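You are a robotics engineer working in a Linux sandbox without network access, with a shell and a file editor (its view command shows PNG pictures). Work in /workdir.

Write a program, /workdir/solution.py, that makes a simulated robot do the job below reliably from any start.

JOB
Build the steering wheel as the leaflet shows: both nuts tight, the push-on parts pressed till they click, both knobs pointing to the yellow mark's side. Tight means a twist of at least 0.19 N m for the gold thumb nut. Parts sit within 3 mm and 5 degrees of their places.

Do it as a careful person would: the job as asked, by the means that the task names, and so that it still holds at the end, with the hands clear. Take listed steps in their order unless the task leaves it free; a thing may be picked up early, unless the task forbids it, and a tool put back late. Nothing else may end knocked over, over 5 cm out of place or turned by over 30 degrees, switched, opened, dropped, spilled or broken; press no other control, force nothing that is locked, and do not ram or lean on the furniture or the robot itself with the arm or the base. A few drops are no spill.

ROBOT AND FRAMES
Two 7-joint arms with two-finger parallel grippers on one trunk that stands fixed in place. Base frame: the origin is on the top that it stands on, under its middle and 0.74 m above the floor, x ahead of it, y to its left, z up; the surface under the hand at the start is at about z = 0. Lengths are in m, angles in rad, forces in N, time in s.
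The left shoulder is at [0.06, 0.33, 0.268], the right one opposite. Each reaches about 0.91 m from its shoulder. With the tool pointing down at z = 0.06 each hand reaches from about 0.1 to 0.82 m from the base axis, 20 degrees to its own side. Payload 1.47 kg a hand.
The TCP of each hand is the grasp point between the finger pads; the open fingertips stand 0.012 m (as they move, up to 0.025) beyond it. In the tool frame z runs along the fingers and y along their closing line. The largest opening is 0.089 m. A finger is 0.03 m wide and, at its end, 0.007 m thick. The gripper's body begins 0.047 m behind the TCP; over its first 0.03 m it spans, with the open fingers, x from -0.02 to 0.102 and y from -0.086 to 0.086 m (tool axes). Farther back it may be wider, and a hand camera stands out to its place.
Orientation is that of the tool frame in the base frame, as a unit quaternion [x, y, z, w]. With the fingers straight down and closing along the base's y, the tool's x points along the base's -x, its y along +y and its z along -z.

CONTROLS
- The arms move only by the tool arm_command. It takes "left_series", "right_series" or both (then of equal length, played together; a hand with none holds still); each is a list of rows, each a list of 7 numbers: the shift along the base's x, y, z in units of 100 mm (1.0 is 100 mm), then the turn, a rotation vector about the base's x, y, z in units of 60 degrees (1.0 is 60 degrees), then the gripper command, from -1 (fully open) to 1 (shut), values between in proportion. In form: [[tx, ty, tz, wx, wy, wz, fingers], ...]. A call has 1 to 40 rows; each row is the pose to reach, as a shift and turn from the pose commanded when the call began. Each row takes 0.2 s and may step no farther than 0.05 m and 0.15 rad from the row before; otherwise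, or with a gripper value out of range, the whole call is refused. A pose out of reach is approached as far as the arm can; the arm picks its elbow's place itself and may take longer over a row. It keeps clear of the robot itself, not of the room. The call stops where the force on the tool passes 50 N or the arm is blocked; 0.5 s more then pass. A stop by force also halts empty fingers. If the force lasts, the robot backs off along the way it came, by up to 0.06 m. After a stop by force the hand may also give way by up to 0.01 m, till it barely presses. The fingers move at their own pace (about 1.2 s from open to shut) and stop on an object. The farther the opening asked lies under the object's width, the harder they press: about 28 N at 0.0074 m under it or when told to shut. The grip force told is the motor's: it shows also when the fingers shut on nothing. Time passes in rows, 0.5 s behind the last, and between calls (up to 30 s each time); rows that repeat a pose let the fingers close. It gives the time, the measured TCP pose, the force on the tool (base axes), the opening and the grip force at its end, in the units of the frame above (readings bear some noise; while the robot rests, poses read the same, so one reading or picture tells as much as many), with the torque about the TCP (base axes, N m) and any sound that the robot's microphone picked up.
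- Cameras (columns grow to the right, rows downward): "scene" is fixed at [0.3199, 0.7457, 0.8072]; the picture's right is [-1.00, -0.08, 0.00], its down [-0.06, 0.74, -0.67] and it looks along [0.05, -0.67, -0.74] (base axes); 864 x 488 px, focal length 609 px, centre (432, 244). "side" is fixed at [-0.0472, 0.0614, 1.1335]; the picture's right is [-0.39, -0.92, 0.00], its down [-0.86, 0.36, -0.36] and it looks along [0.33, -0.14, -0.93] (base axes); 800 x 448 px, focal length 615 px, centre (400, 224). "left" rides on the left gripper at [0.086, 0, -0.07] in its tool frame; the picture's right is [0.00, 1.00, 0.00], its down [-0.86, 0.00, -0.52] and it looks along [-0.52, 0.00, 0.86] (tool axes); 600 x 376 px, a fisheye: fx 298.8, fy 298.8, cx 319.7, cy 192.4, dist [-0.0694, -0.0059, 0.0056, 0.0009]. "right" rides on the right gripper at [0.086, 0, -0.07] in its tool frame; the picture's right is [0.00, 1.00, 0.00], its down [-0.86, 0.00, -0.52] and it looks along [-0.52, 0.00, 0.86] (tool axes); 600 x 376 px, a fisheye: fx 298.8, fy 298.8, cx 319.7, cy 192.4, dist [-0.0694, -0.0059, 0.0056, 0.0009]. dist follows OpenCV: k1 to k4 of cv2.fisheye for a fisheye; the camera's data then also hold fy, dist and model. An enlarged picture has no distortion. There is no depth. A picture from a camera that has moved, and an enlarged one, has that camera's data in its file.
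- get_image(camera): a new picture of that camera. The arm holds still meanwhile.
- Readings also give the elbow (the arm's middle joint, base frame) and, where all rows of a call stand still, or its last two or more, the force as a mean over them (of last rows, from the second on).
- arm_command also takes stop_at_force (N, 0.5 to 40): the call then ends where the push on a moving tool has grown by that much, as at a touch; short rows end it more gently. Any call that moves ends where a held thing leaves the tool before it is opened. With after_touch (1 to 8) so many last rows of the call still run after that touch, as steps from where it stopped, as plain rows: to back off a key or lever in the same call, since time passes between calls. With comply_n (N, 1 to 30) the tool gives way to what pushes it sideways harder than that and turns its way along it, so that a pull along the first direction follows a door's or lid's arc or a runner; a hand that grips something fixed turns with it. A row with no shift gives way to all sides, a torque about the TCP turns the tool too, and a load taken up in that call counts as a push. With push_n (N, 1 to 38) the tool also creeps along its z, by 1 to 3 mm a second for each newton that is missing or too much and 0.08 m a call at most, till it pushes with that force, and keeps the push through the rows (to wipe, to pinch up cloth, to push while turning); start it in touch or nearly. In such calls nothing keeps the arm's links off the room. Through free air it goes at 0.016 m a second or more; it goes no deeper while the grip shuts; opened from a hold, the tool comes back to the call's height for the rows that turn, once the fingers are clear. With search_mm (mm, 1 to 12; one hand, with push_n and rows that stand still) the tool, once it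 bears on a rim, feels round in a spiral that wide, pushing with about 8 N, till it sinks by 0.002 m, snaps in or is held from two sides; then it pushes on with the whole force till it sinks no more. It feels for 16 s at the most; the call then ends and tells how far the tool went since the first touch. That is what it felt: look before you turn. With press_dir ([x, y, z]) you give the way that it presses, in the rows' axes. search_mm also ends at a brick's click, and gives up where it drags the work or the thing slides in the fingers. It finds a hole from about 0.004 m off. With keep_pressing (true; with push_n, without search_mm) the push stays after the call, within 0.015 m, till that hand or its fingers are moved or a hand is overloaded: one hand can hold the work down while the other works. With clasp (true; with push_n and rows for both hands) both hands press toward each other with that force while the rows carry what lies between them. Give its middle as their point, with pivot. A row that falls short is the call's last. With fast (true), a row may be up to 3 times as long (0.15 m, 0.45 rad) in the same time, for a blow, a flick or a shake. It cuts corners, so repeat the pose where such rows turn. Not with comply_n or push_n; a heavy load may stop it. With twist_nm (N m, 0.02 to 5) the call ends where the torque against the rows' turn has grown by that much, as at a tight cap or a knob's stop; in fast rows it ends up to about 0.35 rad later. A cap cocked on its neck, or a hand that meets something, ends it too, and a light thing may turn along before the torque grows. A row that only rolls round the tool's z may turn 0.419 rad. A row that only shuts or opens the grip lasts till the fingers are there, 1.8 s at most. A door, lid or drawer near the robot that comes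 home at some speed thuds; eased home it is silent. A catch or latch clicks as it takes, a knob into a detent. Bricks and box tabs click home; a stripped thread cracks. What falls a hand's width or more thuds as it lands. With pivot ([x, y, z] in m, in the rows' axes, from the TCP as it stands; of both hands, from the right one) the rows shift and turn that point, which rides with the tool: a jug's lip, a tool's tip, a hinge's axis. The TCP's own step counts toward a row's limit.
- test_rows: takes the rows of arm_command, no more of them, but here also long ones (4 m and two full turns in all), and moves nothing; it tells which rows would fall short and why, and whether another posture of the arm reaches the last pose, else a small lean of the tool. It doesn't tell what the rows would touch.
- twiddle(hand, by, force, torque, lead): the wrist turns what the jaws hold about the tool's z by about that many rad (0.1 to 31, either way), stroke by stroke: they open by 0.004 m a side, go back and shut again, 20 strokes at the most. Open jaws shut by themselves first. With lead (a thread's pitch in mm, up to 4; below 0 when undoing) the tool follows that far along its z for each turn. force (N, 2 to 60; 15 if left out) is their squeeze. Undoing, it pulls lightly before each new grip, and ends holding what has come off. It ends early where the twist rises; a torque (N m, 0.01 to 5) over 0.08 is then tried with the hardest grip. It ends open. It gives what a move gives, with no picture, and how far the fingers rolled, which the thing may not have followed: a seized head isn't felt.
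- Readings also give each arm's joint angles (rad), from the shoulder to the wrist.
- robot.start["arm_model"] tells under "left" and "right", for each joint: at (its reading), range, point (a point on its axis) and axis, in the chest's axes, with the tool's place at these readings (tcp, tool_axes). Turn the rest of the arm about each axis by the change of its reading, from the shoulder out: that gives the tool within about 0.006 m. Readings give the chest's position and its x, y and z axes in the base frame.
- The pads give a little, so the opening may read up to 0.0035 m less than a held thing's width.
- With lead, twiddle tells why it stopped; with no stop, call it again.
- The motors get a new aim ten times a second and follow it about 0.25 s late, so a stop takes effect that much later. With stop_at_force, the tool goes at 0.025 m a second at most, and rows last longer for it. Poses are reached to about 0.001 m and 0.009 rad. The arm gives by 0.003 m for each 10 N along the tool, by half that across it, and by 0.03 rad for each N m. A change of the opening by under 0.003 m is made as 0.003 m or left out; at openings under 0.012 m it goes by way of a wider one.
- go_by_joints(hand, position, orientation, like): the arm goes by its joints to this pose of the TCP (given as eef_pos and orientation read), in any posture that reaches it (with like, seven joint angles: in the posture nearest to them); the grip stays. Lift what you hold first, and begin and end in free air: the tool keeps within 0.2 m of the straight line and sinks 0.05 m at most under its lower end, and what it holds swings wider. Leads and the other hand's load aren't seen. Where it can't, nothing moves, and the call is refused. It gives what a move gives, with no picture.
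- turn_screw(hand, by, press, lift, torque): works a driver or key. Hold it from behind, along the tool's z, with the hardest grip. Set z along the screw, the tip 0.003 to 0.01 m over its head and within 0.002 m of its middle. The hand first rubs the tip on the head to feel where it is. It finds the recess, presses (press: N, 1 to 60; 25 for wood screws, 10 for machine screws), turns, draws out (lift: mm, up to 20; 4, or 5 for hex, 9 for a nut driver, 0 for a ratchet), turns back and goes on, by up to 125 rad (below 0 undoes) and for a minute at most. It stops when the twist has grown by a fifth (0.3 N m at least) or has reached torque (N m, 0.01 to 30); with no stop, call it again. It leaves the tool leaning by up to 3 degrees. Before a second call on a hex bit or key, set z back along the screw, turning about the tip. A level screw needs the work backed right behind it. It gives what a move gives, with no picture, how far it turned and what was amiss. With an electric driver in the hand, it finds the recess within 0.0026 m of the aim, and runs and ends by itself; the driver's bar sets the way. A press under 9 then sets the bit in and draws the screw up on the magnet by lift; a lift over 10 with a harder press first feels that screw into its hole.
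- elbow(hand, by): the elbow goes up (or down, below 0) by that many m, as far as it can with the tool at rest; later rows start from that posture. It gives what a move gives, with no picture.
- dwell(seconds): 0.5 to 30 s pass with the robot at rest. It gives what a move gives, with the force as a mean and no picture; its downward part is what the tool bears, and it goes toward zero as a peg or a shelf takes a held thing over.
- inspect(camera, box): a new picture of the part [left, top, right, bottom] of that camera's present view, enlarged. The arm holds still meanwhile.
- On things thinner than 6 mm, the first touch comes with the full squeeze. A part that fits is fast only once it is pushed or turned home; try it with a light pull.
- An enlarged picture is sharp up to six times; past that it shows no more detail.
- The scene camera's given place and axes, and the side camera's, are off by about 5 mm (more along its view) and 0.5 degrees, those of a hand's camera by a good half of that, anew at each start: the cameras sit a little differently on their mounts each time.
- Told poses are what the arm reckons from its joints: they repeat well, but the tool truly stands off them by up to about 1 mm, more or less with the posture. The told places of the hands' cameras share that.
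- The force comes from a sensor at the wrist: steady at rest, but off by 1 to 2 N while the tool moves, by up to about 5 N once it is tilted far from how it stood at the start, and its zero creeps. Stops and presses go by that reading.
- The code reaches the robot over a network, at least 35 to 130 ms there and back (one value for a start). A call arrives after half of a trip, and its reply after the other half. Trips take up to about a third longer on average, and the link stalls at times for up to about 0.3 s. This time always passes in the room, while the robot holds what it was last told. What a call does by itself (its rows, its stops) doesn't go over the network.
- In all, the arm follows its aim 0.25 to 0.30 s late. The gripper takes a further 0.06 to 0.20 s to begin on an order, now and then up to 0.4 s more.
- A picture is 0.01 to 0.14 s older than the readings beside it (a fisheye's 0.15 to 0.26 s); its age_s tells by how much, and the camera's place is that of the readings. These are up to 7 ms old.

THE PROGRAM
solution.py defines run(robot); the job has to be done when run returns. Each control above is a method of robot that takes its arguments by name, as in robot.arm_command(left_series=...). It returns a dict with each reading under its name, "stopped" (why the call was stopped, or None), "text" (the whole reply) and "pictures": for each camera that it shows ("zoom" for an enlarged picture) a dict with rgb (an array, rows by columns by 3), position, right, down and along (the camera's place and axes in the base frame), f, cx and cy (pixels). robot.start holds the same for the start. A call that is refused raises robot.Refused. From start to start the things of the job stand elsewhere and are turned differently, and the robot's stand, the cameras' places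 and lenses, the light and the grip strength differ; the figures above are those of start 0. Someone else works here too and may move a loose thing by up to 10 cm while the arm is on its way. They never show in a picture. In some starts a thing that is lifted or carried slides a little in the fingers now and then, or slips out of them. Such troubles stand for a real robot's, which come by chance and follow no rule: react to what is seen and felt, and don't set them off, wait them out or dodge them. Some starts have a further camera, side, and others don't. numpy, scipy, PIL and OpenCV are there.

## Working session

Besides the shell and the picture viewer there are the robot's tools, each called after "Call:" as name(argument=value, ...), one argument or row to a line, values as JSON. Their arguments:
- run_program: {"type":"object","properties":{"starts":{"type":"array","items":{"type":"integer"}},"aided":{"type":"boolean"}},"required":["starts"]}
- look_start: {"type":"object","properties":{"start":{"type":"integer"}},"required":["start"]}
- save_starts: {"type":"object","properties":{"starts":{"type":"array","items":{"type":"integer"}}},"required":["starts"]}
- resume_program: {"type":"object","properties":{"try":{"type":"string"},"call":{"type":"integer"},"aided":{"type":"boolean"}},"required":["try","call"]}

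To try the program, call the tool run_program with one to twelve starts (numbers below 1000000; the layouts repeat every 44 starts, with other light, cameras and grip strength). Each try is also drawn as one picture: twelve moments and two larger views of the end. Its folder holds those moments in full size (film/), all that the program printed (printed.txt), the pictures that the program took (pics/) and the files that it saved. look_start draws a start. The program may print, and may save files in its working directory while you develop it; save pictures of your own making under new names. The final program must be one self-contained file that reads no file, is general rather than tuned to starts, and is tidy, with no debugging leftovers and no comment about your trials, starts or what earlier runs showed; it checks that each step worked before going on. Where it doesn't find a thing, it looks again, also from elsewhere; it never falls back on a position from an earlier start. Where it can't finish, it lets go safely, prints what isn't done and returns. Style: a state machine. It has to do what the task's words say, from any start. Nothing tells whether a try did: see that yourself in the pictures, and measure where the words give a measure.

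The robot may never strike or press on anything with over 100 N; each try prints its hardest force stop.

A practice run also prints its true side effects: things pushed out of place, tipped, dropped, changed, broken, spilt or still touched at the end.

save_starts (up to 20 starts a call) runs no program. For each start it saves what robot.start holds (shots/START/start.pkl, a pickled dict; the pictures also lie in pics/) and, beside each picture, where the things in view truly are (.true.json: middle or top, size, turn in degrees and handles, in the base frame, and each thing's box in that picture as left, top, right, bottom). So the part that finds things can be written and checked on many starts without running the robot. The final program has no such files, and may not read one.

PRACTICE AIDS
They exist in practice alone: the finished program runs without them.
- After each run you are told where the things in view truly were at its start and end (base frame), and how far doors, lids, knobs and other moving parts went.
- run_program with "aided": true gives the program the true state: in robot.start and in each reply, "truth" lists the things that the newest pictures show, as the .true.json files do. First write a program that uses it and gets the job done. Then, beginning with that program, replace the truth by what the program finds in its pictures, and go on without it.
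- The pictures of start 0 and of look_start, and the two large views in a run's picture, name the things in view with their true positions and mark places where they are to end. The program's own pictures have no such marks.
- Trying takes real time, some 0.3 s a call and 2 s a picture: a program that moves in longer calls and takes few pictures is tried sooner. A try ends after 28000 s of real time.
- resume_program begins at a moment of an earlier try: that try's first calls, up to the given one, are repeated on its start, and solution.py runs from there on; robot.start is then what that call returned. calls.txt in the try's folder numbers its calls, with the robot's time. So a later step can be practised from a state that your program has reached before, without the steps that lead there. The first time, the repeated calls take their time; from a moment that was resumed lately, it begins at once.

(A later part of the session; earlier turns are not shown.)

```bash
cd /workdir && grep -n "leaflet" runs/036_start10/log.txt | head -20; grep -n "LEAFLET" src/*.py | head -30
```

```text
8:      settle #7 sh0.00 su0.00 ev0 leaflet [653.9 -18.4 132.4] y-89.7 t62.0 ERR [-18.1  -1.4  -0.6] y1.3 T0
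39:      settle #26 sh0.00 su0.00 ev0 leaflet [653.9 -18.4 132.4] y-89.7 t62.0 ERR [-18.1  -1.4  -0.6] y1.3 T0
49:      settle #36 sh0.00 su0.00 ev0 leaflet [653.9 -18.4 132.4] y-89.7 t62.0 ERR [-18.1  -1.4  -0.6] y1.3 T0
66:      settle #47 sh0.00 su0.00 ev0 leaflet [653.9 -18.4 132.4] y-89.7 t62.0
72:      settle #52 sh0.00 su0.00 ev0 leaflet [653.9 -18.4 132.4] y-89.7 t62.0
74:      settle #55 sh0.00 su0.00 ev0 leaflet [653.9 -18.4 132.4] y-89.7 t62.0
76:      settle #58 sh0.00 su0.00 ev0 leaflet [653.9 -18.4 132.4] y-89.7 t62.0
78:      settle #61 sh0.00 su0.00 ev0 leaflet [653.9 -18.4 132.4] y-89.7 t62.0
80:      settle #64 sh0.00 su0.00 ev0 leaflet [653.9 -18.4 132.4] y-89.7 t62.0
83:      settle #68 sh0.00 su0.00 ev0 leaflet [653.9 -18.4 132.4] y-89.7 t62.0
85:      settle #71 sh0.00 su0.00 ev0 leaflet [653.9 -18.4 132.4] y-89.7 t62.0
88:      settle #75 sh0.00 su0.00 ev0 leaflet [653.9 -18.4 132.4] y-89.7 t62.0
90:      settle #78 sh0.00 su0.00 ev0 leaflet [653.9 -18.4 132.4] y-89.7 t62.0
92:      settle #81 sh0.00 su0.00 ev0 leaflet [653.9 -18.4 132.4] y-89.7 t62.0
94:      settle #84 sh0.00 su0.00 ev0 leaflet [653.9 -18.4 132.4] y-89.7 t62.0
96:      settle #87 sh0.00 su0.00 ev0 leaflet [653.9 -18.4 132.4] y-89.7 t62.0
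98:      settle #90 sh0.00 su0.00 ev0 leaflet [653.9 -18.4 132.4] y-89.7 t62.0
243:      settle #202 sh0.00 su0.00 ev0 leaflet [654.7 -21.9 132.4] y-90.1 t62.0 ERR [-49.3 180.1  -0.6] y-0.1 T0
246:      settle #206 sh0.00 su0.00 ev0 leaflet [654.7 -21.9 132.4] y-90.1 t62.0 ERR [-49.3 180.1  -0.6] y-0.1 T0
src/25_parts.py:47:LEAFLET = Model(mark('paper', 0, 150, 420, 300, 0), block(None, 0, 150, 428, 308, -170, 3))
src/25_parts.py:48:LEAFLET_SLOPE = 62 * DEG
src/65_scout.py:121:        guess = Body(LEAFLET, self.world.table_frame() @ make_pose(Y * 0.18, rot(X * LEAFLET_SLOPE)))
src/90_dev.py:8:_MODELS = {id(k.model): k.name for k in KINDS}; _MODELS.update({id(WHEEL): 'wheel', id(LEAFLET): 'leaflet', id(STAND): 'stand'})
```

```bash
cd /workdir && wc -l src/* && cat src/28_kinds.py
```

```text
    97 src/10_geometry.py
   142 src/20_models.py
    89 src/25_parts.py
    68 src/28_kinds.py
   222 src/30_vision.py
   227 src/40_finding.py
   236 src/50_arm.py
    87 src/55_world.py
   400 src/60_planner.py
   179 src/65_scout.py
   357 src/70_job.py
   124 src/90_dev.py
  2228 total
# ---------------------------------------------------------------- the parts and the leaflet's steps

@dataclass(frozen=True)
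class Pinch:
    """The feature that the fingers take, in mm and in the part's own frame."""
    middle: tuple
    width: float
    patch: tuple                # how far its faces reach from the middle: along the pads, and upward
    tips: tuple                 # heights for the fingertips while the part is set in, the best first
    closing: float = None       # the heading of the closing line; None on a round part
    ledge: float = 0.0          # the fingers stay this far above the part's foot


@dataclass(frozen=True, eq=False)
class Kind:
    name: str
    model: Model
    tint: tuple                 # brightness, red and blue against the table, as logarithms
    blob: float                 # about half its breadth in mm
    rests: tuple                # the turns from upright that it can lie in
    period: float               # the turn after which it fits its seat again; 0 for any
    pinch: Pinch
    seats: tuple                # its places on the wheel in mm
    foot: float                 # the height of its foot in mm when it is home,
    rim: float                  # and when it stands on its seat's rim instead
    fastening: str
    pointer: bool = False       # whether it is round, and only a stripe tells how it is turned


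UPRIGHT = (np.zeros(3),)
ROUND_RESTS = (*UPRIGHT, X * np.pi / 2, X * np.pi)
BOX_RESTS = (*ROUND_RESTS, X * -np.pi / 2)
FULL, HALF = 2 * np.pi, np.pi


def cap_kind(colour, tint, seat):
    return Kind(f'{colour} cap', cap_model(colour), tint, 10, ROUND_RESTS, 0,
                Pinch((0, 0, 6), 19, (0, 5.5), (3.5, 5.5)), (seat,), 71, 77, 'press')


def knob_kind(colour, tint, seat):
    return Kind(f'{colour} knob', knob_model(colour), tint, 11, ROUND_RESTS, FULL,
                Pinch((0, 0, 8), 20, (0, 7.5), (4.5, 7)), (seat,), 71, 77, 'press', pointer=True)


KINDS = [
    Kind('circuit board', BOARD, (-0.71, -0.39, -0.37), 50, UPRIGHT, FULL,
         Pinch((0, 4, 7), 11.9, (17, 4.5), (3.5,), np.pi / 2, 2), ((0, 0),), 50, 75, 'lay'),
    Kind('light bar', BAR, (-0.19, 0.18, 0.04), 12, BOX_RESTS, HALF,
         Pinch((0, 0, 10), 56, (5, 9.5), (7, 10, 13.5), 0), ((0, 44),), 52, 60, 'press'),
    Kind('display', DISPLAY, (-0.5, 0.12, -0.05), 24, (*BOX_RESTS, Y * np.pi / 2, Y * -np.pi / 2), FULL,
         Pinch((0, 0, 10), 58, (20, 9.5), (7, 10, 12.5), 0), ((0, 12),), 52, 62, 'press'),
    Kind('face plate', FACE, (-0.1, 0.14, 0.01), 56, UPRIGHT, FULL,
         Pinch((0, -33, 9), 26, (0, 5.5), (4.5, 7.5), np.pi / 2, 3), ((0, 0),), 66, 75, 'lay'),
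    Kind('thumb nut', NUT, (-0.3, 0.38, -0.73), 12, ROUND_RESTS, 0,
         Pinch((0, 0, 9.5), 23.2, (0, 4.5), (7.5,)), tuple(STUDS), 69, 75, 'screw'),
    knob_kind('orange', (-0.22, 0.66, -0.5), (-35, -33)),
    knob_kind('purple', (-0.27, 0.46, 0.54), (35, -33)),
    cap_kind('red', (-0.55, 1.19, -0.04), (-58, 36)),
    cap_kind('yellow', (0.0, 0.33, -0.95), (-58, 0)),
    cap_kind('green', (-0.48, -0.32, -0.42), (58, 36)),
    cap_kind('blue', (-0.4, -0.18, 0.49), (58, 0)),
    Kind('hand grip', GRIP, (-0.79, 1.18, -0.03), 18, (*UPRIGHT, Y * np.pi / 2, Y * np.pi), HALF,
         Pinch((0, 0, 9), 28.5, (45, 7), (4, 7), 0), ((-118, 0), (118, 0)), 46, 54, 'press'),
]
BOARD_KIND, FACE_KIND = KINDS[0], KINDS[3]
```

```bash
cd /workdir && cat src/10_geometry.py src/20_models.py src/25_parts.py
```

```text
"""Builds the steering wheel of the leaflet with two arms, their hand cameras and their sense of touch.

The job is a state machine (class Job). For each part, in the leaflet's order, it finds the part, plans a grasp,
picks it, carries it over its place, lines it up by sight, sets it in by touch, fastens it and checks the result.
Lengths are in m and angles in rad; the tables of shapes are in mm. A pose is a 4 x 4 matrix in the base frame.
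"""
import collections
import copy
import enum
import functools
import itertools
from dataclasses import dataclass, field, replace

import cv2
import numpy as np
from scipy.spatial.transform import Rotation

MM = 0.001
DEG = np.pi / 180
X, Y, Z = np.eye(3)
DOWN = np.diag([-1.0, 1.0, -1.0])


# ---------------------------------------------------------------- geometry

def rot(vector):
    return cv2.Rodrigues(np.array(vector, float))[0]


def rotvec(matrix):
    return Rotation.from_matrix(matrix).as_rotvec()


def make_pose(place=(0, 0, 0), axes=np.eye(3)):
    pose = np.eye(4)
    pose[:3, :3], pose[:3, 3] = axes, place
    return pose


def moved(pose, shift=(0, 0, 0), turn=(0, 0, 0), pivot=None):
    """The pose turned about the pivot, or else its own origin, and shifted; both go by the base axes."""
    turning, pivot = rot(turn), pose[:3, 3] if pivot is None else pivot
    return make_pose(pivot + turning @ (pose[:3, 3] - pivot) + shift, turning @ pose[:3, :3])


def at_height(pose, z):
    return moved(pose, Z * (z - pose[2, 3]))


def apply(pose, points):
    return np.asarray(points, float) @ pose[:3, :3].T + pose[:3, 3]


def inverse(pose):
    return make_pose(-pose[:3, 3] @ pose[:3, :3], pose[:3, :3].T)


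def between(first, last, share):
    return moved(first, share * (last - first)[:3, 3], share * rotvec(last[:3, :3] @ first[:3, :3].T))


def tool_axes(yaw, lean=0.0):
    """The tool pointing down, leaning about its closing line (above 0 the camera rises), then turned by yaw."""
    return rot(Z * yaw) @ rot(Y * lean) @ DOWN


def tool_angles(pose):
    yaw = np.arctan2(-pose[0, 1], pose[1, 1])
    along = rot(Z * -yaw) @ pose[:3, 2]
    return yaw, np.arctan2(-along[0], -along[2])


def heading(vector):
    return np.arctan2(vector[1], vector[0])


def wrap(angle, period=2 * np.pi):
    return (angle + period / 2) % period - period / 2


def norm(vectors):
    return np.linalg.norm(vectors, axis=-1)


def unit(vector):
    return vector / norm(vector)


def apart(first, second):
    """The level distance between two poses."""
    return norm((first - second)[:2, 3])


def angle_between(first, last):
    return norm(rotvec(last[:3, :3] @ first[:3, :3].T))


# ---------------------------------------------------------------- shapes

AMPLE = 12 * MM


class Solid:
    """A convex piece of a model, given by its corners in mm. With a look, its outline is sought in pictures;
    with a facing it is a flat mark, seen from above (1) or from below (-1) only."""

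    def __init__(self, look, corners, radius=0.0, facing=0, weight=1.0):
        self.look, self.facing, self.weight, self.radius = look, facing, weight, radius * MM
        self.corners = np.unique(np.round(corners, 3), axis=0) * MM
        low, high = self.corners.min(0), self.corners.max(0)
        self.centre, self.half = (low + high) / 2, (high - low) / 2


def ring(x, y, length, width, z, radius):
    arc = np.linspace(0, np.pi / 2, 9 if radius > 3 else 4)
    quarter = np.c_[length / 2 + radius * (np.cos(arc) - 1), width / 2 + radius * (np.sin(arc) - 1)]
    flat = np.vstack([quarter * signs for signs in itertools.product((1, -1), repeat=2)]) + (x, y)
    return np.c_[flat, np.full(len(flat), z)]


def block(look, x, y, length, width, foot, top, radius=0.0, bevel=0.0, **more):
    rings = [ring(x, y, length, width, foot, radius), ring(x, y, length, width, top - bevel, radius),
             ring(x, y, length - 2 * bevel, width - 2 * bevel, top, max(radius - bevel, 0))]
    return Solid(look, np.vstack(rings), radius, **more)


def drum(look, x, y, radius, foot, top, **more):
    return block(look, x, y, 2 * radius, 2 * radius, foot, top, radius, **more)


def mark(look, x, y, length, width, z, radius=0.0, facing=1, **more):
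    return block(look, x, y, length, width, z, z, radius, facing=facing, **more)


def spot(look, x, y, radius, z, **more):
    return mark(look, x, y, 2 * radius, 2 * radius, z, radius, **more)


class Model:
    def __init__(self, *solids):
        self.bulk = [solid for solid in solids if not solid.facing]
        self.solids = self.bulk + [solid for solid in solids if solid.facing]
        self.centres = np.array([solid.centre for solid in self.bulk])
        self.halves = np.array([solid.half for solid in self.bulk])
        self.radii = np.array([solid.radius for solid in self.bulk])
        self.corners = np.vstack([solid.corners for solid in solids])
        self.low, self.high = self.corners.min(0), self.corners.max(0)
        self.middle = (self.low + self.high) / 2
        self.span = norm(self.corners - self.middle).max()

    def skin(self):
        """Points all over the solids' surfaces."""
        points = []
        for solid in self.bulk:
            counts = np.clip(np.ceil(solid.half / (3.5 * MM)), 1, 6).astype(int) + 1
            grid = np.array(list(itertools.product(*[np.linspace(-1, 1, count) for count in counts])))
            grid = grid[abs(grid).max(1) == 1] * solid.half
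            core = np.clip(grid[:, :2], solid.radius - solid.half[:2], solid.half[:2] - solid.radius)
            rim = grid[:, :2] - core
            grid[:, :2] = core + rim * np.minimum(1, solid.radius / (norm(rim)[:, None] + 1e-9))
            points.append(grid + solid.centre)
        return np.unique(np.vstack(points), axis=0)

    def resting(self, axes, place):
        """The pose with these axes, the middle over the place and the lowest corner at its height."""
        pose = make_pose(place - axes @ self.middle, axes)
        return moved(pose, Z * (place[2] - apply(pose, self.corners)[:, 2].min()))


def corner_distance(u, v):
    """The signed distance from the quarter plane where both are below 0."""
    return np.sqrt(np.maximum(u, 0) ** 2 + np.maximum(v, 0) ** 2) + np.minimum(np.maximum(u, v), 0)


@dataclass(frozen=True, eq=False)
class Body:
    """A model at a pose."""
    model: Model
    pose: np.ndarray

    @property
    def middle(self):
        return apply(self.pose, self.model.middle)

    @property
    def tilt(self):
        return np.arccos(np.clip(self.pose[2, 2], -1, 1))

    @property
    def footing(self):
        """The point under its middle, level with its lowest corner."""
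        return np.array([*self.middle[:2], apply(self.pose, self.model.corners)[:, 2].min()])

    @property
    def raised(self):
        """Whether it lies on something else than the table."""
        return self.footing[2] > 3 * MM

    def at(self, pose):
        return replace(self, pose=pose)

    def moved(self, shift=(0, 0, 0), turn=(0, 0, 0)):
        return self.at(moved(self.pose, shift, turn, self.middle))

    def padded(self, margin):
        """A box round the body, with a margin."""
        (x, y, _), low, high = self.model.middle / MM, (self.model.low - margin) / MM, (self.model.high + margin) / MM
        return replace(self, model=Model(block(None, x, y, *(high - low)[:2], low[2], high[2])))

    def distance(self, points, chosen=slice(None)):
        """The signed distance from each point to the nearest of the chosen solids."""
        centres, halves, radii = self.model.centres[chosen], self.model.halves[chosen], self.model.radii[chosen]
        local = (points - self.pose[:3, 3]) @ self.pose[:3, :3]
        x, y, z = (abs(local[..., axis, None] - centres[:, axis]) - halves[:, axis] for axis in range(3))
        return corner_distance(corner_distance(x + radii, y + radii) - radii, z).min(-1)

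    def clearance(self, balls):
        """The least room between the solids and balls (rows of x, y, z, radius), if any come near."""
        model, margin = self.model, balls[:, 3].max() + AMPLE
        local = (self.pose[:3, :3].T @ (balls[:, :3] - self.pose[:3, 3]).T)
        low, high = model.centres - model.halves - margin, model.centres + model.halves + margin
        chosen = ((low < local.max(1)) & (high > local.min(1))).all(1)
        if not chosen.any():
            return AMPLE
        near = ((local > low[chosen].min(0)[:, None]) & (local < high[chosen].max(0)[:, None])).all(0)
        return np.min(self.distance(balls[near, :3], chosen) - balls[near, 3], initial=AMPLE)

    def cuts(self, eye, points):
        """For each point and solid, whether the line of sight passes through the solid's box."""
        local = inverse(self.pose)
        start = apply(local, eye)
        rays = (apply(local, points) - start)[:, None] + 1e-12
        halves = self.model.halves - 0.4 * MM - 0.1 * np.outer(self.model.radii, (1, 1, 0))
        middle, half = (self.model.centres - start) / rays, halves / abs(rays)
        enter, leave = (middle - half).max(-1), (middle + half).min(-1)
        return (enter < leave) & (enter < 1) & (enter > 0)


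# The wheel's own frame: x to the right, y toward the yellow mark, z up from the table. Parts stand on z = 0.
PLATE_EDGE = [(0, 74.1), (60, 74), (90, 73.4), (110.4, 71.8), (117.5, 70.7), (122.8, 68.9), (127.2, 65.4), (130, 60.6),
              (132.5, 49.4), (134.7, 22), (134.9, 0), (134.4, -25), (132.8, -45), (130.3, -59), (127.7, -64.2),
              (123.4, -67.4), (112.2, -69.1), (102, -68.8)]
STUDS = [(-66, -40), (66, -40)]
PINS = [(x, y) for x in (-118, 118) for y in (-35, 35)]
STEMS = [(-35, -33), (35, -33), (-58, 36), (-58, 0), (58, 36), (58, 0)]
CHIPS = [(-54, 14, 12, 8), (54, 20, 6, 14), (52, -8, 10, 5), (-28, -28, 10, 6), (0, -30, 14, 14), (30, -32, 8, 12)]
LAMPS = ['green', 'green', 'yellow', 'red', 'yellow', 'green', 'green']
GRIP_LAYERS = [(0, 26.9, 114.8), (6, 29, 117.2), (12, 28.6, 116.4), (17, 27.6, 113.8), (20, 22.1, 108)]
BORED = dict(facing=-1, weight=2)

WHEEL = Model(
    Solid('carbon', [(side * x, y, z) for x, y in PLATE_EDGE for side in (-1, 1) for z in (43, 46)], 12),
    block(None, 0, -66, 196, 10, 40, 48), block(None, 0, 0, 250, 120, 0, 42),
    mark('yellow', 0, 65, 20, 12, 46.2, weight=4),
    mark('light', 0, 0, 162, 112, 66, 4, weight=0.3), mark('dark', 0, 0, 156, 106, 66, 1, weight=0.3),
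    *[block(None, x, 0, 3, 112, 46, 66) for x in (-79.5, 79.5)],
    *[block(None, 0, y, 162, 3, 46, 66) for y in (-54.5, 54.5)],
    *[drum('yellow', x, y, 5.5, 48, 50, weight=2) for x in (-66, 66) for y in (-40, 40)],
    *[drum(None, x, y, 3, 50, 75) for x, y in STUDS], *[drum(None, x, y, 3, 46, 52.9) for x, y in PINS],
    *[spot('light', x, y, 3, 53, weight=2) for x, y in PINS])
BOARD = Model(
    block('green', 0, 0, 150, 100, 0, 2, 2),
    block('plain', 0, 4, 35.8, 11.8, 2, 12, bevel=0.4, weight=2),
    block('plain', 0, 44, 19.7, 4.8, 2, 10, bevel=0.4, weight=2),
    *[block('plain', *chip, 2, 3.5, weight=1.5) for chip in CHIPS],
    *[spot('any', x, y, 3.6, 0, **BORED) for x, y in STUDS])
FACE = Model(
    block('any', 0, 0, 162, 112, 0, 3, 5), drum('dark', 0, -33, 13, 3, 15, bevel=1),
    *[drum('dark', x, y, 10.5, 3, 5) for x, y in STEMS],
    *[drum('light', x, y, 4, 5, 11, bevel=1, weight=0.5) for x, y in STEMS],
    *[mark('any', 0, y, length, width, z, facing=facing, weight=0.5)
      for y, length, width in ((12, 60, 44), (44, 58, 13)) for z, facing in ((3, 1), (0, -1))])
DISPLAY = Model(
    block('dark', 0, 0, 58, 42, 0, 20, 1, 0.6), mark('light', 0, 0, 52.3, 34.2, 20.1),
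    mark('dark', 0, 11.6, 47, 5.6, 20.1), mark('dark', 0, -3.7, 10.2, 20.7, 20.1))
BAR = Model(
    block('grey', 0, 0, 56, 11, 0, 20, 1.5, 0.5), mark('dark', 0, 0, 20.6, 5.6, 0, facing=-1),
    *[spot(colour, 7.5 * (k - 3), 0, 2.5, 20.3) for k, colour in enumerate(LAMPS)])
NUT = Model(
    drum('yellow', 0, 0, 12, 4.5, 15, bevel=1.3), drum('yellow', 0, 0, 7.5, 0, 4.5),
    spot('faint', 0, 0, 11, 15, weight=0.5), spot('dark', 0, 0, 4, 14.5), spot('dark', 0, 0, 3.35, 0.3, **BORED))
GRIP = Model(
    Solid('red', np.vstack([ring(0, 0, width, length, z, 0.44 * width) for z, width, length in GRIP_LAYERS]), 12),
    *[spot('dark', 0, y, 3.3, 0, **BORED) for y in (-35, 35)])
LEAFLET = Model(mark('paper', 0, 150, 420, 300, 0), block(None, 0, 150, 428, 308, -170, 3))
LEAFLET_SLOPE = 62 * DEG
STAND = Model(
    *[drum(None, 68, y, 66, 0, 330) for y in (-330, 330)], *[drum(None, 72, y, 72, 34, 105) for y in (-330, 330)],
    *[block(None, 0, y, 70, 60, 0, 90) for y in (-330, 330)],
    drum(None, 0, 0, 52, 0, 85), block(None, -30, 0, 206, 66, 80, 115), block(None, -130, 0, 200, 70, 110, 900))


def cap_model(colour):
    return Model(drum(colour, 0, 0, 9.5, 0, 13, bevel=1.4), spot('faint', 0, 0, 8.1, 13, weight=0.7))


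def knob_model(colour):
    return Model(drum(colour, 0, 0, 10.3, 0, 18, bevel=2.2), spot('faint', 0, 0, 8.5, 18, weight=0.5),
                 mark(f'on {colour}', 0, 4.25, 2.4, 8.5, 18.1, weight=2))


def fingertip(gap):
    """How far the fingertips stand beyond the TCP at this opening."""
    return np.interp(gap / MM, [0, 15, 30, 40, 55, 70, 80, 88.8], [23.8, 24.4, 24.4, 23.9, 21.5, 18.2, 15.1, 11.6]) * MM


def hand_model(gap):
    """The gripper in its tool frame. Only the fingers have a look."""
    return opened_hand(round(gap / MM / 2, 1))


@functools.lru_cache(maxsize=None)
def opened_hand(inner):
    tip = fingertip(2 * inner * MM) / MM
    elbow = 57 + 0.68 * inner
    solids = [block(None, 3, 0, 52, 104, -85, -45), block(None, 0, 0, 76, 104, -190, -85, 30),
              block(None, 73, 0, 74, 28, -125, -62), block(None, -46, 0, 26, 90, -122, -78)]
    for side in (-1, 1):
        solids += [block('dark', 0, side * (inner + 3.5), 29.6, 7, tip - 37, tip - 0.3),
                   block('dark', 0, side * (inner + 10.5), 15, 7, tip - 45, tip - 8.7),
                   block(None, 0, side * (inner + 11), 30, 16, tip - 52, tip - 37.5),
                   block(None, 0, side * (inner + 21), 30, 32, -80, tip - 54),
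                   block(None, 0, side * (inner + 37 + elbow) / 2, 22, elbow - inner - 37, -80, tip - 61),
                   block(None, 0, side * (inner + 25), 14, 16, tip - 54, tip - 45)]
    return Model(*solids)
```

```bash
cd /workdir && cat src/30_vision.py src/40_finding.py
```

```text
# ---------------------------------------------------------------- vision

# How the inside of an outline differs from its surroundings: weights on the logarithms of red, green and blue,
# and on a difference of any kind.
LOOKS = {
    'light': (1, 1, 1, 0), 'dark': (-1, -1, -1, 0), 'any': (0, 0, 0, 2), 'faint': (0, 0, 0, 4.5),
    'grey': (7, -7, 0, 0), 'paper': (6, -4, 0, 0), 'carbon': (2, -4, -1, 0), 'red': (3, -1.5, -1.5, 0),
    'orange': (3, -1, -2, 0), 'yellow': (2, 1, -3, 0), 'green': (-2.5, 5, -2.5, 0), 'plain': (2.5, -5, 2.5, 0),
    'blue': (-3, -1, 4, 0), 'purple': (1, -4, 3, 0), 'on orange': (-3, 1, 2, 0), 'on purple': (-1, 4, -3, 0),
}
CLOSE_UP = 3 / MM           # pixels per metre from which faint edges are sought


def logs(rgb):
    return np.log(np.maximum(rgb, 0) + 12)


def sample(image, pixels):
    flat = pixels.reshape(-1, pixels.shape[-2], 2).astype(np.float32)
    values = cv2.remap(image, flat, None, cv2.INTER_LINEAR, borderMode=cv2.BORDER_REPLICATE)
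    return values.reshape(pixels.shape[:-1] + image.shape[2:])


class View:
    """A picture with its camera. Blockers are bodies known to stand in the line of sight."""

    def __init__(self, picture, shift=0.0, blockers=(), table_hue=None):
        u, _, v = np.linalg.svd(np.array([picture['right'], picture['down'], picture['along']], float))
        self.axes, self.eye = u @ v, np.array(picture['position'], float) + shift
        self.focal = np.array([picture['f'], picture.get('fy', picture['f'])])
        self.middle = np.array([picture['cx'], picture['cy']]) - 0.5
        self.bend = picture['dist'] if picture.get('model') == 'fisheye' else None
        self.rgb = cv2.GaussianBlur(np.asarray(picture['rgb'], np.float32), (0, 0), 0.8)
        self.size = np.array(self.rgb.shape[1::-1])
        self.blockers, self.table_hue = list(blockers), table_hue
        self.soft = {}

    def carried(self, motion):
        """The same camera after a rigid motion, to foresee what it would show."""
        other = copy.copy(self)
        other.eye, other.axes = apply(motion, self.eye), self.axes @ motion[:3, :3].T
        other.blockers = [body.at(motion @ body.pose) for body in self.blockers]
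        return other

    def softened(self, width):
        if width not in self.soft:
            self.soft[width] = logs(cv2.GaussianBlur(self.rgb, (0, 0), width / 3))
        return self.soft[width]

    def project(self, points):
        local = (points - self.eye) @ self.axes.T
        if self.bend is None:
            return self.middle + self.focal * local[..., :2] / np.maximum(local[..., 2:], 1e-3)
        off_axis = np.hypot(local[..., :1], local[..., 1:2]) + 1e-9
        angle = np.arctan2(off_axis, local[..., 2:])
        bent = angle * np.polyval([*self.bend[::-1], 1], np.minimum(angle, 1.3) ** 2)
        return self.middle + self.focal * local[..., :2] * bent / off_axis

    def shows(self, pixels, border=4):
        inside = ((pixels > border) & (pixels < self.size - border - 1)).all(-1)
        return inside if self.bend is None else inside & (norm((pixels - self.middle) / self.focal) < 0.96)

    def scale(self, point):
        """Pixels per metre at the point."""
        reach = point - self.eye
        return self.focal[0] / max(norm(reach) if self.bend is not None else reach @ self.axes[2], 0.02)

    def silhouette(self, bodies, margin=0.0):
        """A mask of the pixels that the blockers and the given bodies cover, widened by the margin."""
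        mask = np.zeros(self.size[::-1], np.uint8)
        for body in [*self.blockers, *bodies]:
            for solid in body.model.solids:
                corners = apply(body.pose, solid.corners)
                if ((corners - self.eye) @ self.axes[2]).min() > 0.01 and (solid.look or body in self.blockers):
                    halfway = (corners[:, None] + corners[::max(len(corners) // 8, 1)]).reshape(-1, 3) / 2
                    hull = cv2.convexHull(np.int32(self.project(np.vstack([corners, halfway]))))
                    cv2.fillConvexPoly(mask, hull, 1)
                    cv2.polylines(mask, [hull], True, 1, int(2 * margin * self.scale(corners[0])) + 2)
        return mask

    def hidden(self, points, bodies=()):
        """Which of the points lie behind or inside a blocker or one of the given bodies."""
        covered = np.zeros(len(points), bool)
        for body in [*self.blockers, *bodies]:
            covered |= body.cuts(self.eye, points).any(1)
        return covered


@dataclass
class Edges:
    points: np.ndarray
    normals: np.ndarray
    looks: np.ndarray
    weights: np.ndarray
    share: float


def outline(view, body, others=(), spacing=5.0, most=120):
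    """Points on the outlines of the body's solids that the view should show, with their outward normals in it."""
    eye = apply(inverse(body.pose), view.eye)
    scale = view.scale(body.middle)
    rows = [np.zeros((0, 12))]
    for index, solid in enumerate(body.model.solids):
        sight = eye - solid.centre
        averted = solid.facing and solid.facing * sight[2] < 0.2 * norm(sight)
        if solid.look is None or averted or (solid.look == 'faint' and scale < CLOSE_UP):
            continue
        corners = apply(body.pose, solid.corners)
        pixels = view.project(corners)
        start = cv2.convexHull(pixels.astype(np.float32), returnPoints=False)[:, 0]
        end = np.roll(start, -1)
        lengths = norm(pixels[end] - pixels[start]) + 1e-6
        run = np.cumsum(lengths)
        count = int(np.clip(run[-1] / spacing, 8, most))
        along = (np.arange(count) + 0.5) * run[-1] / count
        side = np.searchsorted(run, along)
        share = 1 - (run[side] - along) / lengths[side]
        direction = corners[end[side]] - corners[start[side]]
        extra = [*LOOKS[solid.look], solid.weight * run[-1] / count / scale, index]
        points = corners[start[side]] + share[:, None] * direction
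        rows.append(np.hstack([points, direction, np.tile(extra, (count, 1))]))
    rows = np.vstack(rows)
    points, pixels = rows[:, :3], view.project(rows[:, :3])
    tangents = view.project(points + 1e-3 * rows[:, 3:6]) - pixels
    normals = tangents[:, ::-1] * (1, -1) / (norm(tangents)[:, None] + 1e-12)
    free = ~(body.cuts(view.eye, points) & (rows[:, 11:] != np.arange(len(body.model.bulk)))).any(1)
    seen = free & view.shows(pixels) & ~view.hidden(points, others)
    share = rows[seen, 10].sum() / max(rows[free, 10].sum(), 1e-9)
    return Edges(points[seen], normals[seen], rows[seen, 6:10], rows[seen, 10], share)


def contrast(drop, looks):
    """How well a step in the logarithms of the colour, from outside to inside, is of the expected kind."""
    return (drop * looks[..., :3]).sum(-1) + (norm(drop) - 0.05) * looks[..., 3]


def scan(view, body, reach, step, yaws, others=()):
    """The best pose of the body on a level grid of shifts and turns, with its score."""
    offsets = np.arange(-round(reach / step), round(reach / step) + 1) * step
    shifts = np.array([(x, y, 0) for x in offsets for y in offsets if np.hypot(x, y) <= reach + step / 2])
    width = max(0.8 * step * view.scale(body.middle), 1.5)
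    image = view.softened(round(width))
    best = (-np.inf, body.pose)
    for yaw in yaws:
        turned = body.moved(turn=Z * yaw)
        edges = outline(view, turned, others, max(2 * width, 4), 40)
        if len(edges.points) < 5:
            continue
        pixels = view.project(edges.points + shifts[:, None])
        drop = sample(image, pixels - width * edges.normals) - sample(image, pixels + width * edges.normals)
        scores = (np.tanh(contrast(drop, edges.looks)) * view.shows(pixels)) @ edges.weights
        if scores.max() > best[0]:
            best = (scores.max(), moved(turned.pose, shifts[scores.argmax()]))
    return body.at(best[1])


def trace(view, edges, reach):
    """For each outline point the offset in pixels of the likeliest edge along its normal, and that edge's contrast."""
    steps = np.arange(-np.ceil(reach) - 2.5, np.ceil(reach) + 2.6, 0.5)
    colours = sample(view.rgb, view.project(edges.points)[:, None] + steps[:, None] * edges.normals[:, None])
    levels = logs(colours)
    kind = contrast(levels[:, :-8] - levels[:, 8:], edges.looks[:, None])[:, 1:-1]
    sharp = norm(colours[:, 2:-6] - colours[:, 6:-2])
    before, here, after = sharp[:, :-2], sharp[:, 1:-1], sharp[:, 2:]
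    steps = steps[5:-5]
    merit = np.tanh(np.maximum(kind, 0) / 1.5) * ((here >= before) & (here > after)) * np.exp(-(steps / reach) ** 2 / 2)
    pick = np.arange(len(merit)), merit.argmax(1)
    fraction = (before - after)[pick] / np.minimum(2 * (before - 2 * here + after)[pick], -1e-6)
    return steps[pick[1]] + 0.5 * np.clip(fraction, -0.5, 0.5), np.where(merit[pick] > 0, kind[pick], 0)


@dataclass
class Match:
    """A body laid over a picture: the share of its outline in sight, and how much of that the picture bears out."""
    body: 'Body'
    share: float = 0.0
    support: float = 0.0
    evidence: float = 0.0

    def holds(self, support=0.6, share=0.4):
        return self.support >= support and self.share >= share


def strongest(matches):
    return max(matches, key=lambda match: match.evidence)


def foremost(matches):
    """The best of the matches; a later one has to be clearly better to take the place of an earlier one."""
    best, *others = matches
    for match in others:
        if match.evidence > best.evidence + 0.1 * abs(best.evidence):
            best = match
    return best


def fit(view, body, spread, reach, others=(), axes=np.eye(3)):
    """Draws the body's outline onto the picture's edges. Spread: the doubt in its shift and turn along these axes."""
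    doubt, change = np.maximum(spread, 1e-6), np.zeros(6)
    scale = view.scale(body.middle)
    finest = max(0.7 * MM * scale, 1.6)
    for radius in np.geomspace(max(reach * scale, finest), finest, 5).tolist() + [finest]:
        edges = outline(view, body, others)
        if len(edges.points) < 8:
            return Match(body)
        offsets, strengths = trace(view, edges, radius)
        pixels, levers = view.project(edges.points), edges.points - body.middle
        slopes = np.stack([((view.project(edges.points + 1e-4 * axis) - pixels) * edges.normals).sum(1) / 1e-4
                           for axis in np.eye(3)], 1)
        slopes = np.hstack([slopes @ axes, np.cross(levers, slopes) @ axes])
        trust = np.clip(strengths - 0.2, 0, 1) * edges.weights / (3 * MM) / (radius / 3) ** 2
        update = np.zeros(6)
        for softness in (1.0, 0.6, 0.35, 0.35):
            weights = trust / (1 + ((offsets - slopes @ update) / (softness * radius)) ** 2) ** 2
            update = np.linalg.solve(slopes.T * weights @ slopes + np.diag(doubt ** -2),
                                     slopes.T @ (weights * offsets) - change / doubt ** 2)
        change += update
        body = body.moved(axes @ update[:3], axes @ update[3:])
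    borne = np.clip(strengths / 0.3 - 0.7, 0, 1) * np.clip(2 - 2.5 * abs(offsets - slopes @ update) / finest, 0, 1)
    return Match(body, edges.share, borne @ edges.weights / edges.weights.sum(), (2 * borne - 1) @ edges.weights)


# ---------------------------------------------------------------- finding things

CELL = 2.5 * MM
FLOOR = np.stack([*np.meshgrid(np.arange(-0.15, 0.95, CELL), np.arange(-0.9, 0.9, CELL), indexing='ij')], -1)
FIRMLY_HELD = np.array([1.2 * MM, 0.5 * MM, 1 * MM, 0.2 * DEG, 0.3 * DEG, 4 * DEG])     # doubts along the tool's axes
LOOSELY_HELD = FIRMLY_HELD * (2, 1, 2, 2, 12, 1)
TINT_WEIGHTS = np.array([0.3, 1, 1], np.float32)


def doubts(level, height, tilt, turn):
    """A spread for fit, from mm and degrees."""
    return np.array([level * MM, level * MM, height * MM, tilt * DEG, tilt * DEG, turn * DEG])


def tints(rgb):
    red, green, blue = np.moveaxis(logs(rgb), -1, 0)
    return np.stack([(red + green + blue) / 3, red - green, blue - green], -1)


def blur(cells, width):
    """A Gaussian blur over a plan of the table; a wide one is done on a coarser grid."""
    cells, shrink = cells.astype(np.float32), max(int(width / CELL / 3), 1)
    small = cv2.resize(cells, None, fx=1 / shrink, fy=1 / shrink, interpolation=cv2.INTER_AREA)
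    return cv2.resize(cv2.GaussianBlur(small, (0, 0), width / CELL / shrink), cells.shape[1::-1])


class Plan:
    """A wide picture laid flat at a height: where it shows bare table, and how the rest differs from that."""

    def __init__(self, view, height=6 * MM, covered=()):
        self.view, self.points = view, np.dstack([FLOOR, np.full(FLOOR.shape[:2], height)])
        self.pixels = view.project(self.points)
        sight = self.points - view.eye
        self.seen = view.shows(self.pixels) & (norm(sight[..., :2]) < -1.3 * sight[..., 2])
        self.seen &= sample(view.silhouette(covered, 1 * MM), self.pixels) == 0
        tint = tints(sample(view.rgb, self.pixels))
        smooth = blur(tint, 3 * MM)
        if view.table_hue is None:
            central = self.seen & (abs(FLOOR - (0.3, 0)) < (0.22, 0.55)).all(-1)
        else:
            central = self.seen & (norm(smooth[..., 1:] - view.table_hue) < 0.15)
        if central.sum() < 500:
            raise Blocked
        typical, shading = np.median(smooth[central], 0), np.zeros(2)
        for tolerance in (0.12, 0.08, 0.07, 0.06):
            darker = np.clip(smooth[..., :1] - typical[0], -1, 0.2)
            self.bare = self.seen & (norm(smooth[..., 1:] - typical[1:] - darker * shading) < tolerance)
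            values = smooth[self.bare & central]
            typical, spread = np.median(values, 0), np.cov(values.T)
            shading = spread[0, 1:] / spread[0, 0]
        self.table_hue = typical[1:]
        self.bare = cv2.morphologyEx(self.bare.astype(np.uint8), cv2.MORPH_OPEN, np.ones((5, 5))) > 0
        self.nearness = blur(self.bare, 50 * MM)
        self.tint = tint - blur(tint * self.bare[..., None], 50 * MM) / (self.nearness[..., None] + 1e-4)

    def leads(self, tint, blob, span, known=(), count=3):
        """The middles of the patches most like a thing of this tint and size, with their scores."""
        usable = self.seen & ~self.bare & (self.nearness > 0.1)
        usable &= sample(self.view.silhouette(known, 3 * MM), self.pixels) == 0
        key, shade = np.float32(tint) * TINT_WEIGHTS, blur(self.tint, min(0.25 * blob, 6 * MM))[usable] * TINT_WEIGHTS
        along = shade @ key / (key @ key)
        across = norm(shade - along[:, None] * key) / norm(key)
        like = np.zeros(usable.shape)
        like[usable] = np.clip(np.minimum(along, 2.5 - along).clip(None, 1) - across, 0, 1)
        score = (blur(like, 0.6 * blob) - blur(like, 1.8 * blob))[usable]
        points, like, found = self.points[usable], like[usable] + 1e-6, []
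        while len(found) < count and score.max(initial=0) > 0.08:
            peak = middle = points[score.argmax()]
            for _ in range(4):
                near = norm(points - middle) < span
                middle = like[near] @ points[near] / like[near].sum()
            found.append((score.max(), middle))
            score[(norm(points - middle) < span + blob / 2) | (norm(points - peak) < blob)] = 0
        return found


def hue_fits(view, kind, body):
    """Whether the picture has the kind's colour where the body lies."""
    inside = (view.silhouette([body]) > view.silhouette(()))
    if not inside.any():
        return False
    hue, wanted = np.median(tints(view.rgb[inside])[:, 1:], 0) - view.table_hue, np.array(kind.tint[1:])
    strength = np.clip(hue @ wanted / (wanted @ wanted), 0.45, 1.6)
    return norm(hue - strength * wanted) < max(0.2, 0.1 + 0.22 * strength * norm(wanted))


def settle(view, body, reach, turn, others, spread):
    """The best match of a body that lies within reach and within a turn of where it is believed to lie."""
    step = max(body.model.span / 16, 1.5 * MM, 1.5 / view.scale(body.middle), reach / 14)
    count = int(turn * body.model.span / step / 1.3)
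    body = scan(view, body, reach, step, np.linspace(-turn, turn, 2 * count + 1) if count else [0], others)
    flips = (0, HALF) if turn >= HALF else (0,)
    return strongest(fit(view, body.moved(turn=Z * flip), spread, 1.3 * step, others) for flip in flips)


def pinpoint(view, body, others):
    """The same for a body that is nearly where it is believed to be. Edges that run side by side offer false matches,
    so the best one is tried against its neighbours."""
    spread = doubts(4, 1, 0.2, 2)
    best = strongest([fit(view, body, spread, 2.5 * MM, others), settle(view, body, 6 * MM, 3 * DEG, others, spread)])
    for step in (3 * MM, 1.5 * MM):
        neighbours = [best.body.moved(side * step) for side in (X, -X, Y, -Y)]
        best = strongest([best, *[fit(view, neighbour, spread, 0.85 * step, others) for neighbour in neighbours]])
    return best


def locate(view, body, reach, turn, others):
    """The same for a body that rests at a known height, which tells its distance better than its apparent size."""
    match = settle(view, body, reach, turn, others, doubts(8, 2, 0.1, 8))
    sight = match.body.middle - view.eye
    return replace(match, body=match.body.moved(sight * (body.middle - match.body.middle)[2] / sight[2]))


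def in_fingers(view, held, axes):
    """The best match of a held body, which may have slid along the fingers or tilted between them."""
    slid = foremost(fit(view, held.moved(axes @ (across, 0, along) * MM), FIRMLY_HELD, 2 * MM, axes=axes)
                    for along in (0, 3, 6, 9, 12) for across in (0, -2.5, 2.5))
    closing = axes[:, 1]
    centred = slid.body.moved(closing * ((held.middle - slid.body.middle) @ closing))
    slid = strongest([slid, *[fit(view, centred.moved(closing * side * MM), FIRMLY_HELD, 0.9 * MM, axes=axes)
                              for side in (0, -1, 1)]])
    tilted = foremost(fit(view, slid.body.moved(turn=closing * tilt * DEG), LOOSELY_HELD, 3 * MM, axes=axes)
                      for tilt in (0, -5, 5, -11, 11))
    return tilted if tilted.support > slid.support + 0.15 else slid


def end_face(view, body, height):
    """Points on an end of a cap or knob, in its own frame, and their tints in the picture."""
    grid = np.mgrid[-7:7.1:0.2, -7:7.1:0.2].reshape(2, -1).T * MM
    grid = grid[norm(grid) < 7 * MM]
    points = apply(body.pose, np.c_[grid, np.full(len(grid), height)])
    return grid, tints(sample(view.rgb, view.project(points)[None])[0])


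def pointing(view, knob):
    """The knob turned as the long axis of the stripe on its top shows; as it is, if no stripe is seen."""
    grid, shades = end_face(view, knob, knob.model.high[2])
    difference = norm(shades[:, 1:] - np.median(shades[:, 1:], 0))
    stripe = np.clip(difference / np.percentile(difference, 96) * 3 - 1, 0, 1)
    spreads, axes = np.linalg.eigh(np.cov(grid.T, aweights=stripe))
    if spreads[1] < 4 * spreads[0]:
        return knob
    return knob.moved(turn=knob.pose[:3, 2] * (heading(axes[:, 1] * np.sign(stripe @ grid @ axes[:, 1])) - np.pi / 2))


def right_way_round(view, kind, match):
    """The outline of a cap or knob hardly tells its ends apart, but only its foot has a dark bore."""
    body = match.body
    sight = unit(apply(inverse(body.pose), view.eye) - body.model.middle)
    if kind.pinch.closing is not None or kind.fastening != 'press' or abs(sight[2]) < 0.35:
        return match
    grid, shades = end_face(view, body, body.model.high[2] * (sight[2] > 0))
    bored = np.percentile(shades[norm(grid) < 4.5 * MM, 0], 20) < np.median(shades[norm(grid) > 5.5 * MM, 0]) - 0.22
    body = body.moved(turn=body.pose[:3, 0] * HALF * (bored == (sight[2] > 0)))
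    return replace(match, body=pointing(view, body) if kind.pointer and body.tilt < 40 * DEG else body)


def turned_like(kind, body, other):
    """The body turned about its own axis, as far as that makes no difference, to stand most like the other."""
    turning = body.pose[:3, :3].T @ other.pose[:3, :3]
    turn = np.arctan2(turning[1, 0] - turning[0, 1], turning[0, 0] + turning[1, 1])
    if kind.period and not (kind.pointer and body.tilt > 40 * DEG):
        turn = round(turn / kind.period) * kind.period
    return body.moved(turn=body.pose[:3, 2] * turn)


def has_heading(kind, body):
    """Whether a turn about the upright changes how the part looks."""
    return kind.period > 0 or abs(body.pose[2, 2]) < 0.9


def leans(body):
    """Whether the body lies neither flat nor on a side."""
    return 0.1 < abs(body.pose[2, 2]) < 0.99


def rests(view, kind, place, reach, others):
    """The best matches of the kind near the place, one for each way it can rest there."""
    bodies = [Body(kind.model, kind.model.resting(rot(rest), place)) for rest in kind.rests]
    return [locate(view, body, reach, HALF * has_heading(kind, body), others) for body in bodies]


def landed(view, match, supports):
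    """A small part shifted along the line of sight, as far as its apparent size allows, to where it comes to bear on
    something. The match is void if the part stays in the air, or sinks into the table."""
    body = match.body
    supports = [other for other in supports if other.distance(body.middle) < body.model.span + 0.03]
    skin = apply(body.pose, body.model.skin)
    shifts = np.outer(np.linspace(-0.03, 0.03, 25), body.middle - view.eye)
    gaps = np.array([min([(skin + shift)[:, 2].min(), *[other.distance(skin + shift).min() for other in supports]])
                     for shift in shifts])
    if gaps.min() > 0.4 * body.model.span or (skin + shifts[0])[:, 2].min() < -3 * MM:
        return Match(body)
    first = (gaps < -0.5 * MM).argmax()
    return replace(match, body=body.moved(shifts[first - 1])) if first and body.model.span < 0.05 else match


def mistaken(view, body, known):
    """Whether the body only stands in for a known thing, or a feature of one, of its colour and about its size."""
    look, span = body.model.solids[0].look, body.model.span
    alike = [apply(other.pose, solid.centre) for other in known for solid in other.model.solids
             if solid.look == look and 0.4 < norm(solid.half) / span < 2]
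    sight = unit(body.middle - view.eye)
    return any(norm(np.cross(point - view.eye, sight)) < 0.6 * span for point in alike)


def askew(view, matches, supports):
    """The best match, near those given, of a body that may lie tilted and at a height that isn't known."""
    tilts = [np.zeros(3), *[rot(Z * bearing) @ X * 20 * DEG for bearing in np.arange(0, FULL, 60 * DEG)]]
    reach = 2 * MM + 0.12 * matches[0].body.model.span
    level = foremost(fit(view, match.body, doubts(6, 12, 0.1, 10), reach) for match in matches)
    tilted = strongest(fit(view, match.body.moved(turn=tilt), doubts(6, 12, 15, 10), reach)
                       for match in matches for tilt in tilts)
    return landed(view, tilted if tilted.support > level.support + 0.12 else level, supports)


def recognise(view, kind, place, reach, others, believed=None):
    """The best match of the kind near the place. Unless it is plainly flat on the table, it may lie on something."""
    raised = place[2] > 3 * MM
    hiders = [] if raised else others
    matches = [locate(view, believed, reach, 12 * DEG * has_heading(kind, believed), hiders)] if believed else []
    matches += rests(view, kind, place, reach, hiders)
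    flat = foremost(matches)
    other = flat if flat.support > 0.75 and not raised else askew(view, matches, others)
    return right_way_round(view, kind, other if raised or other.support > flat.support + 0.2 else flat)
```

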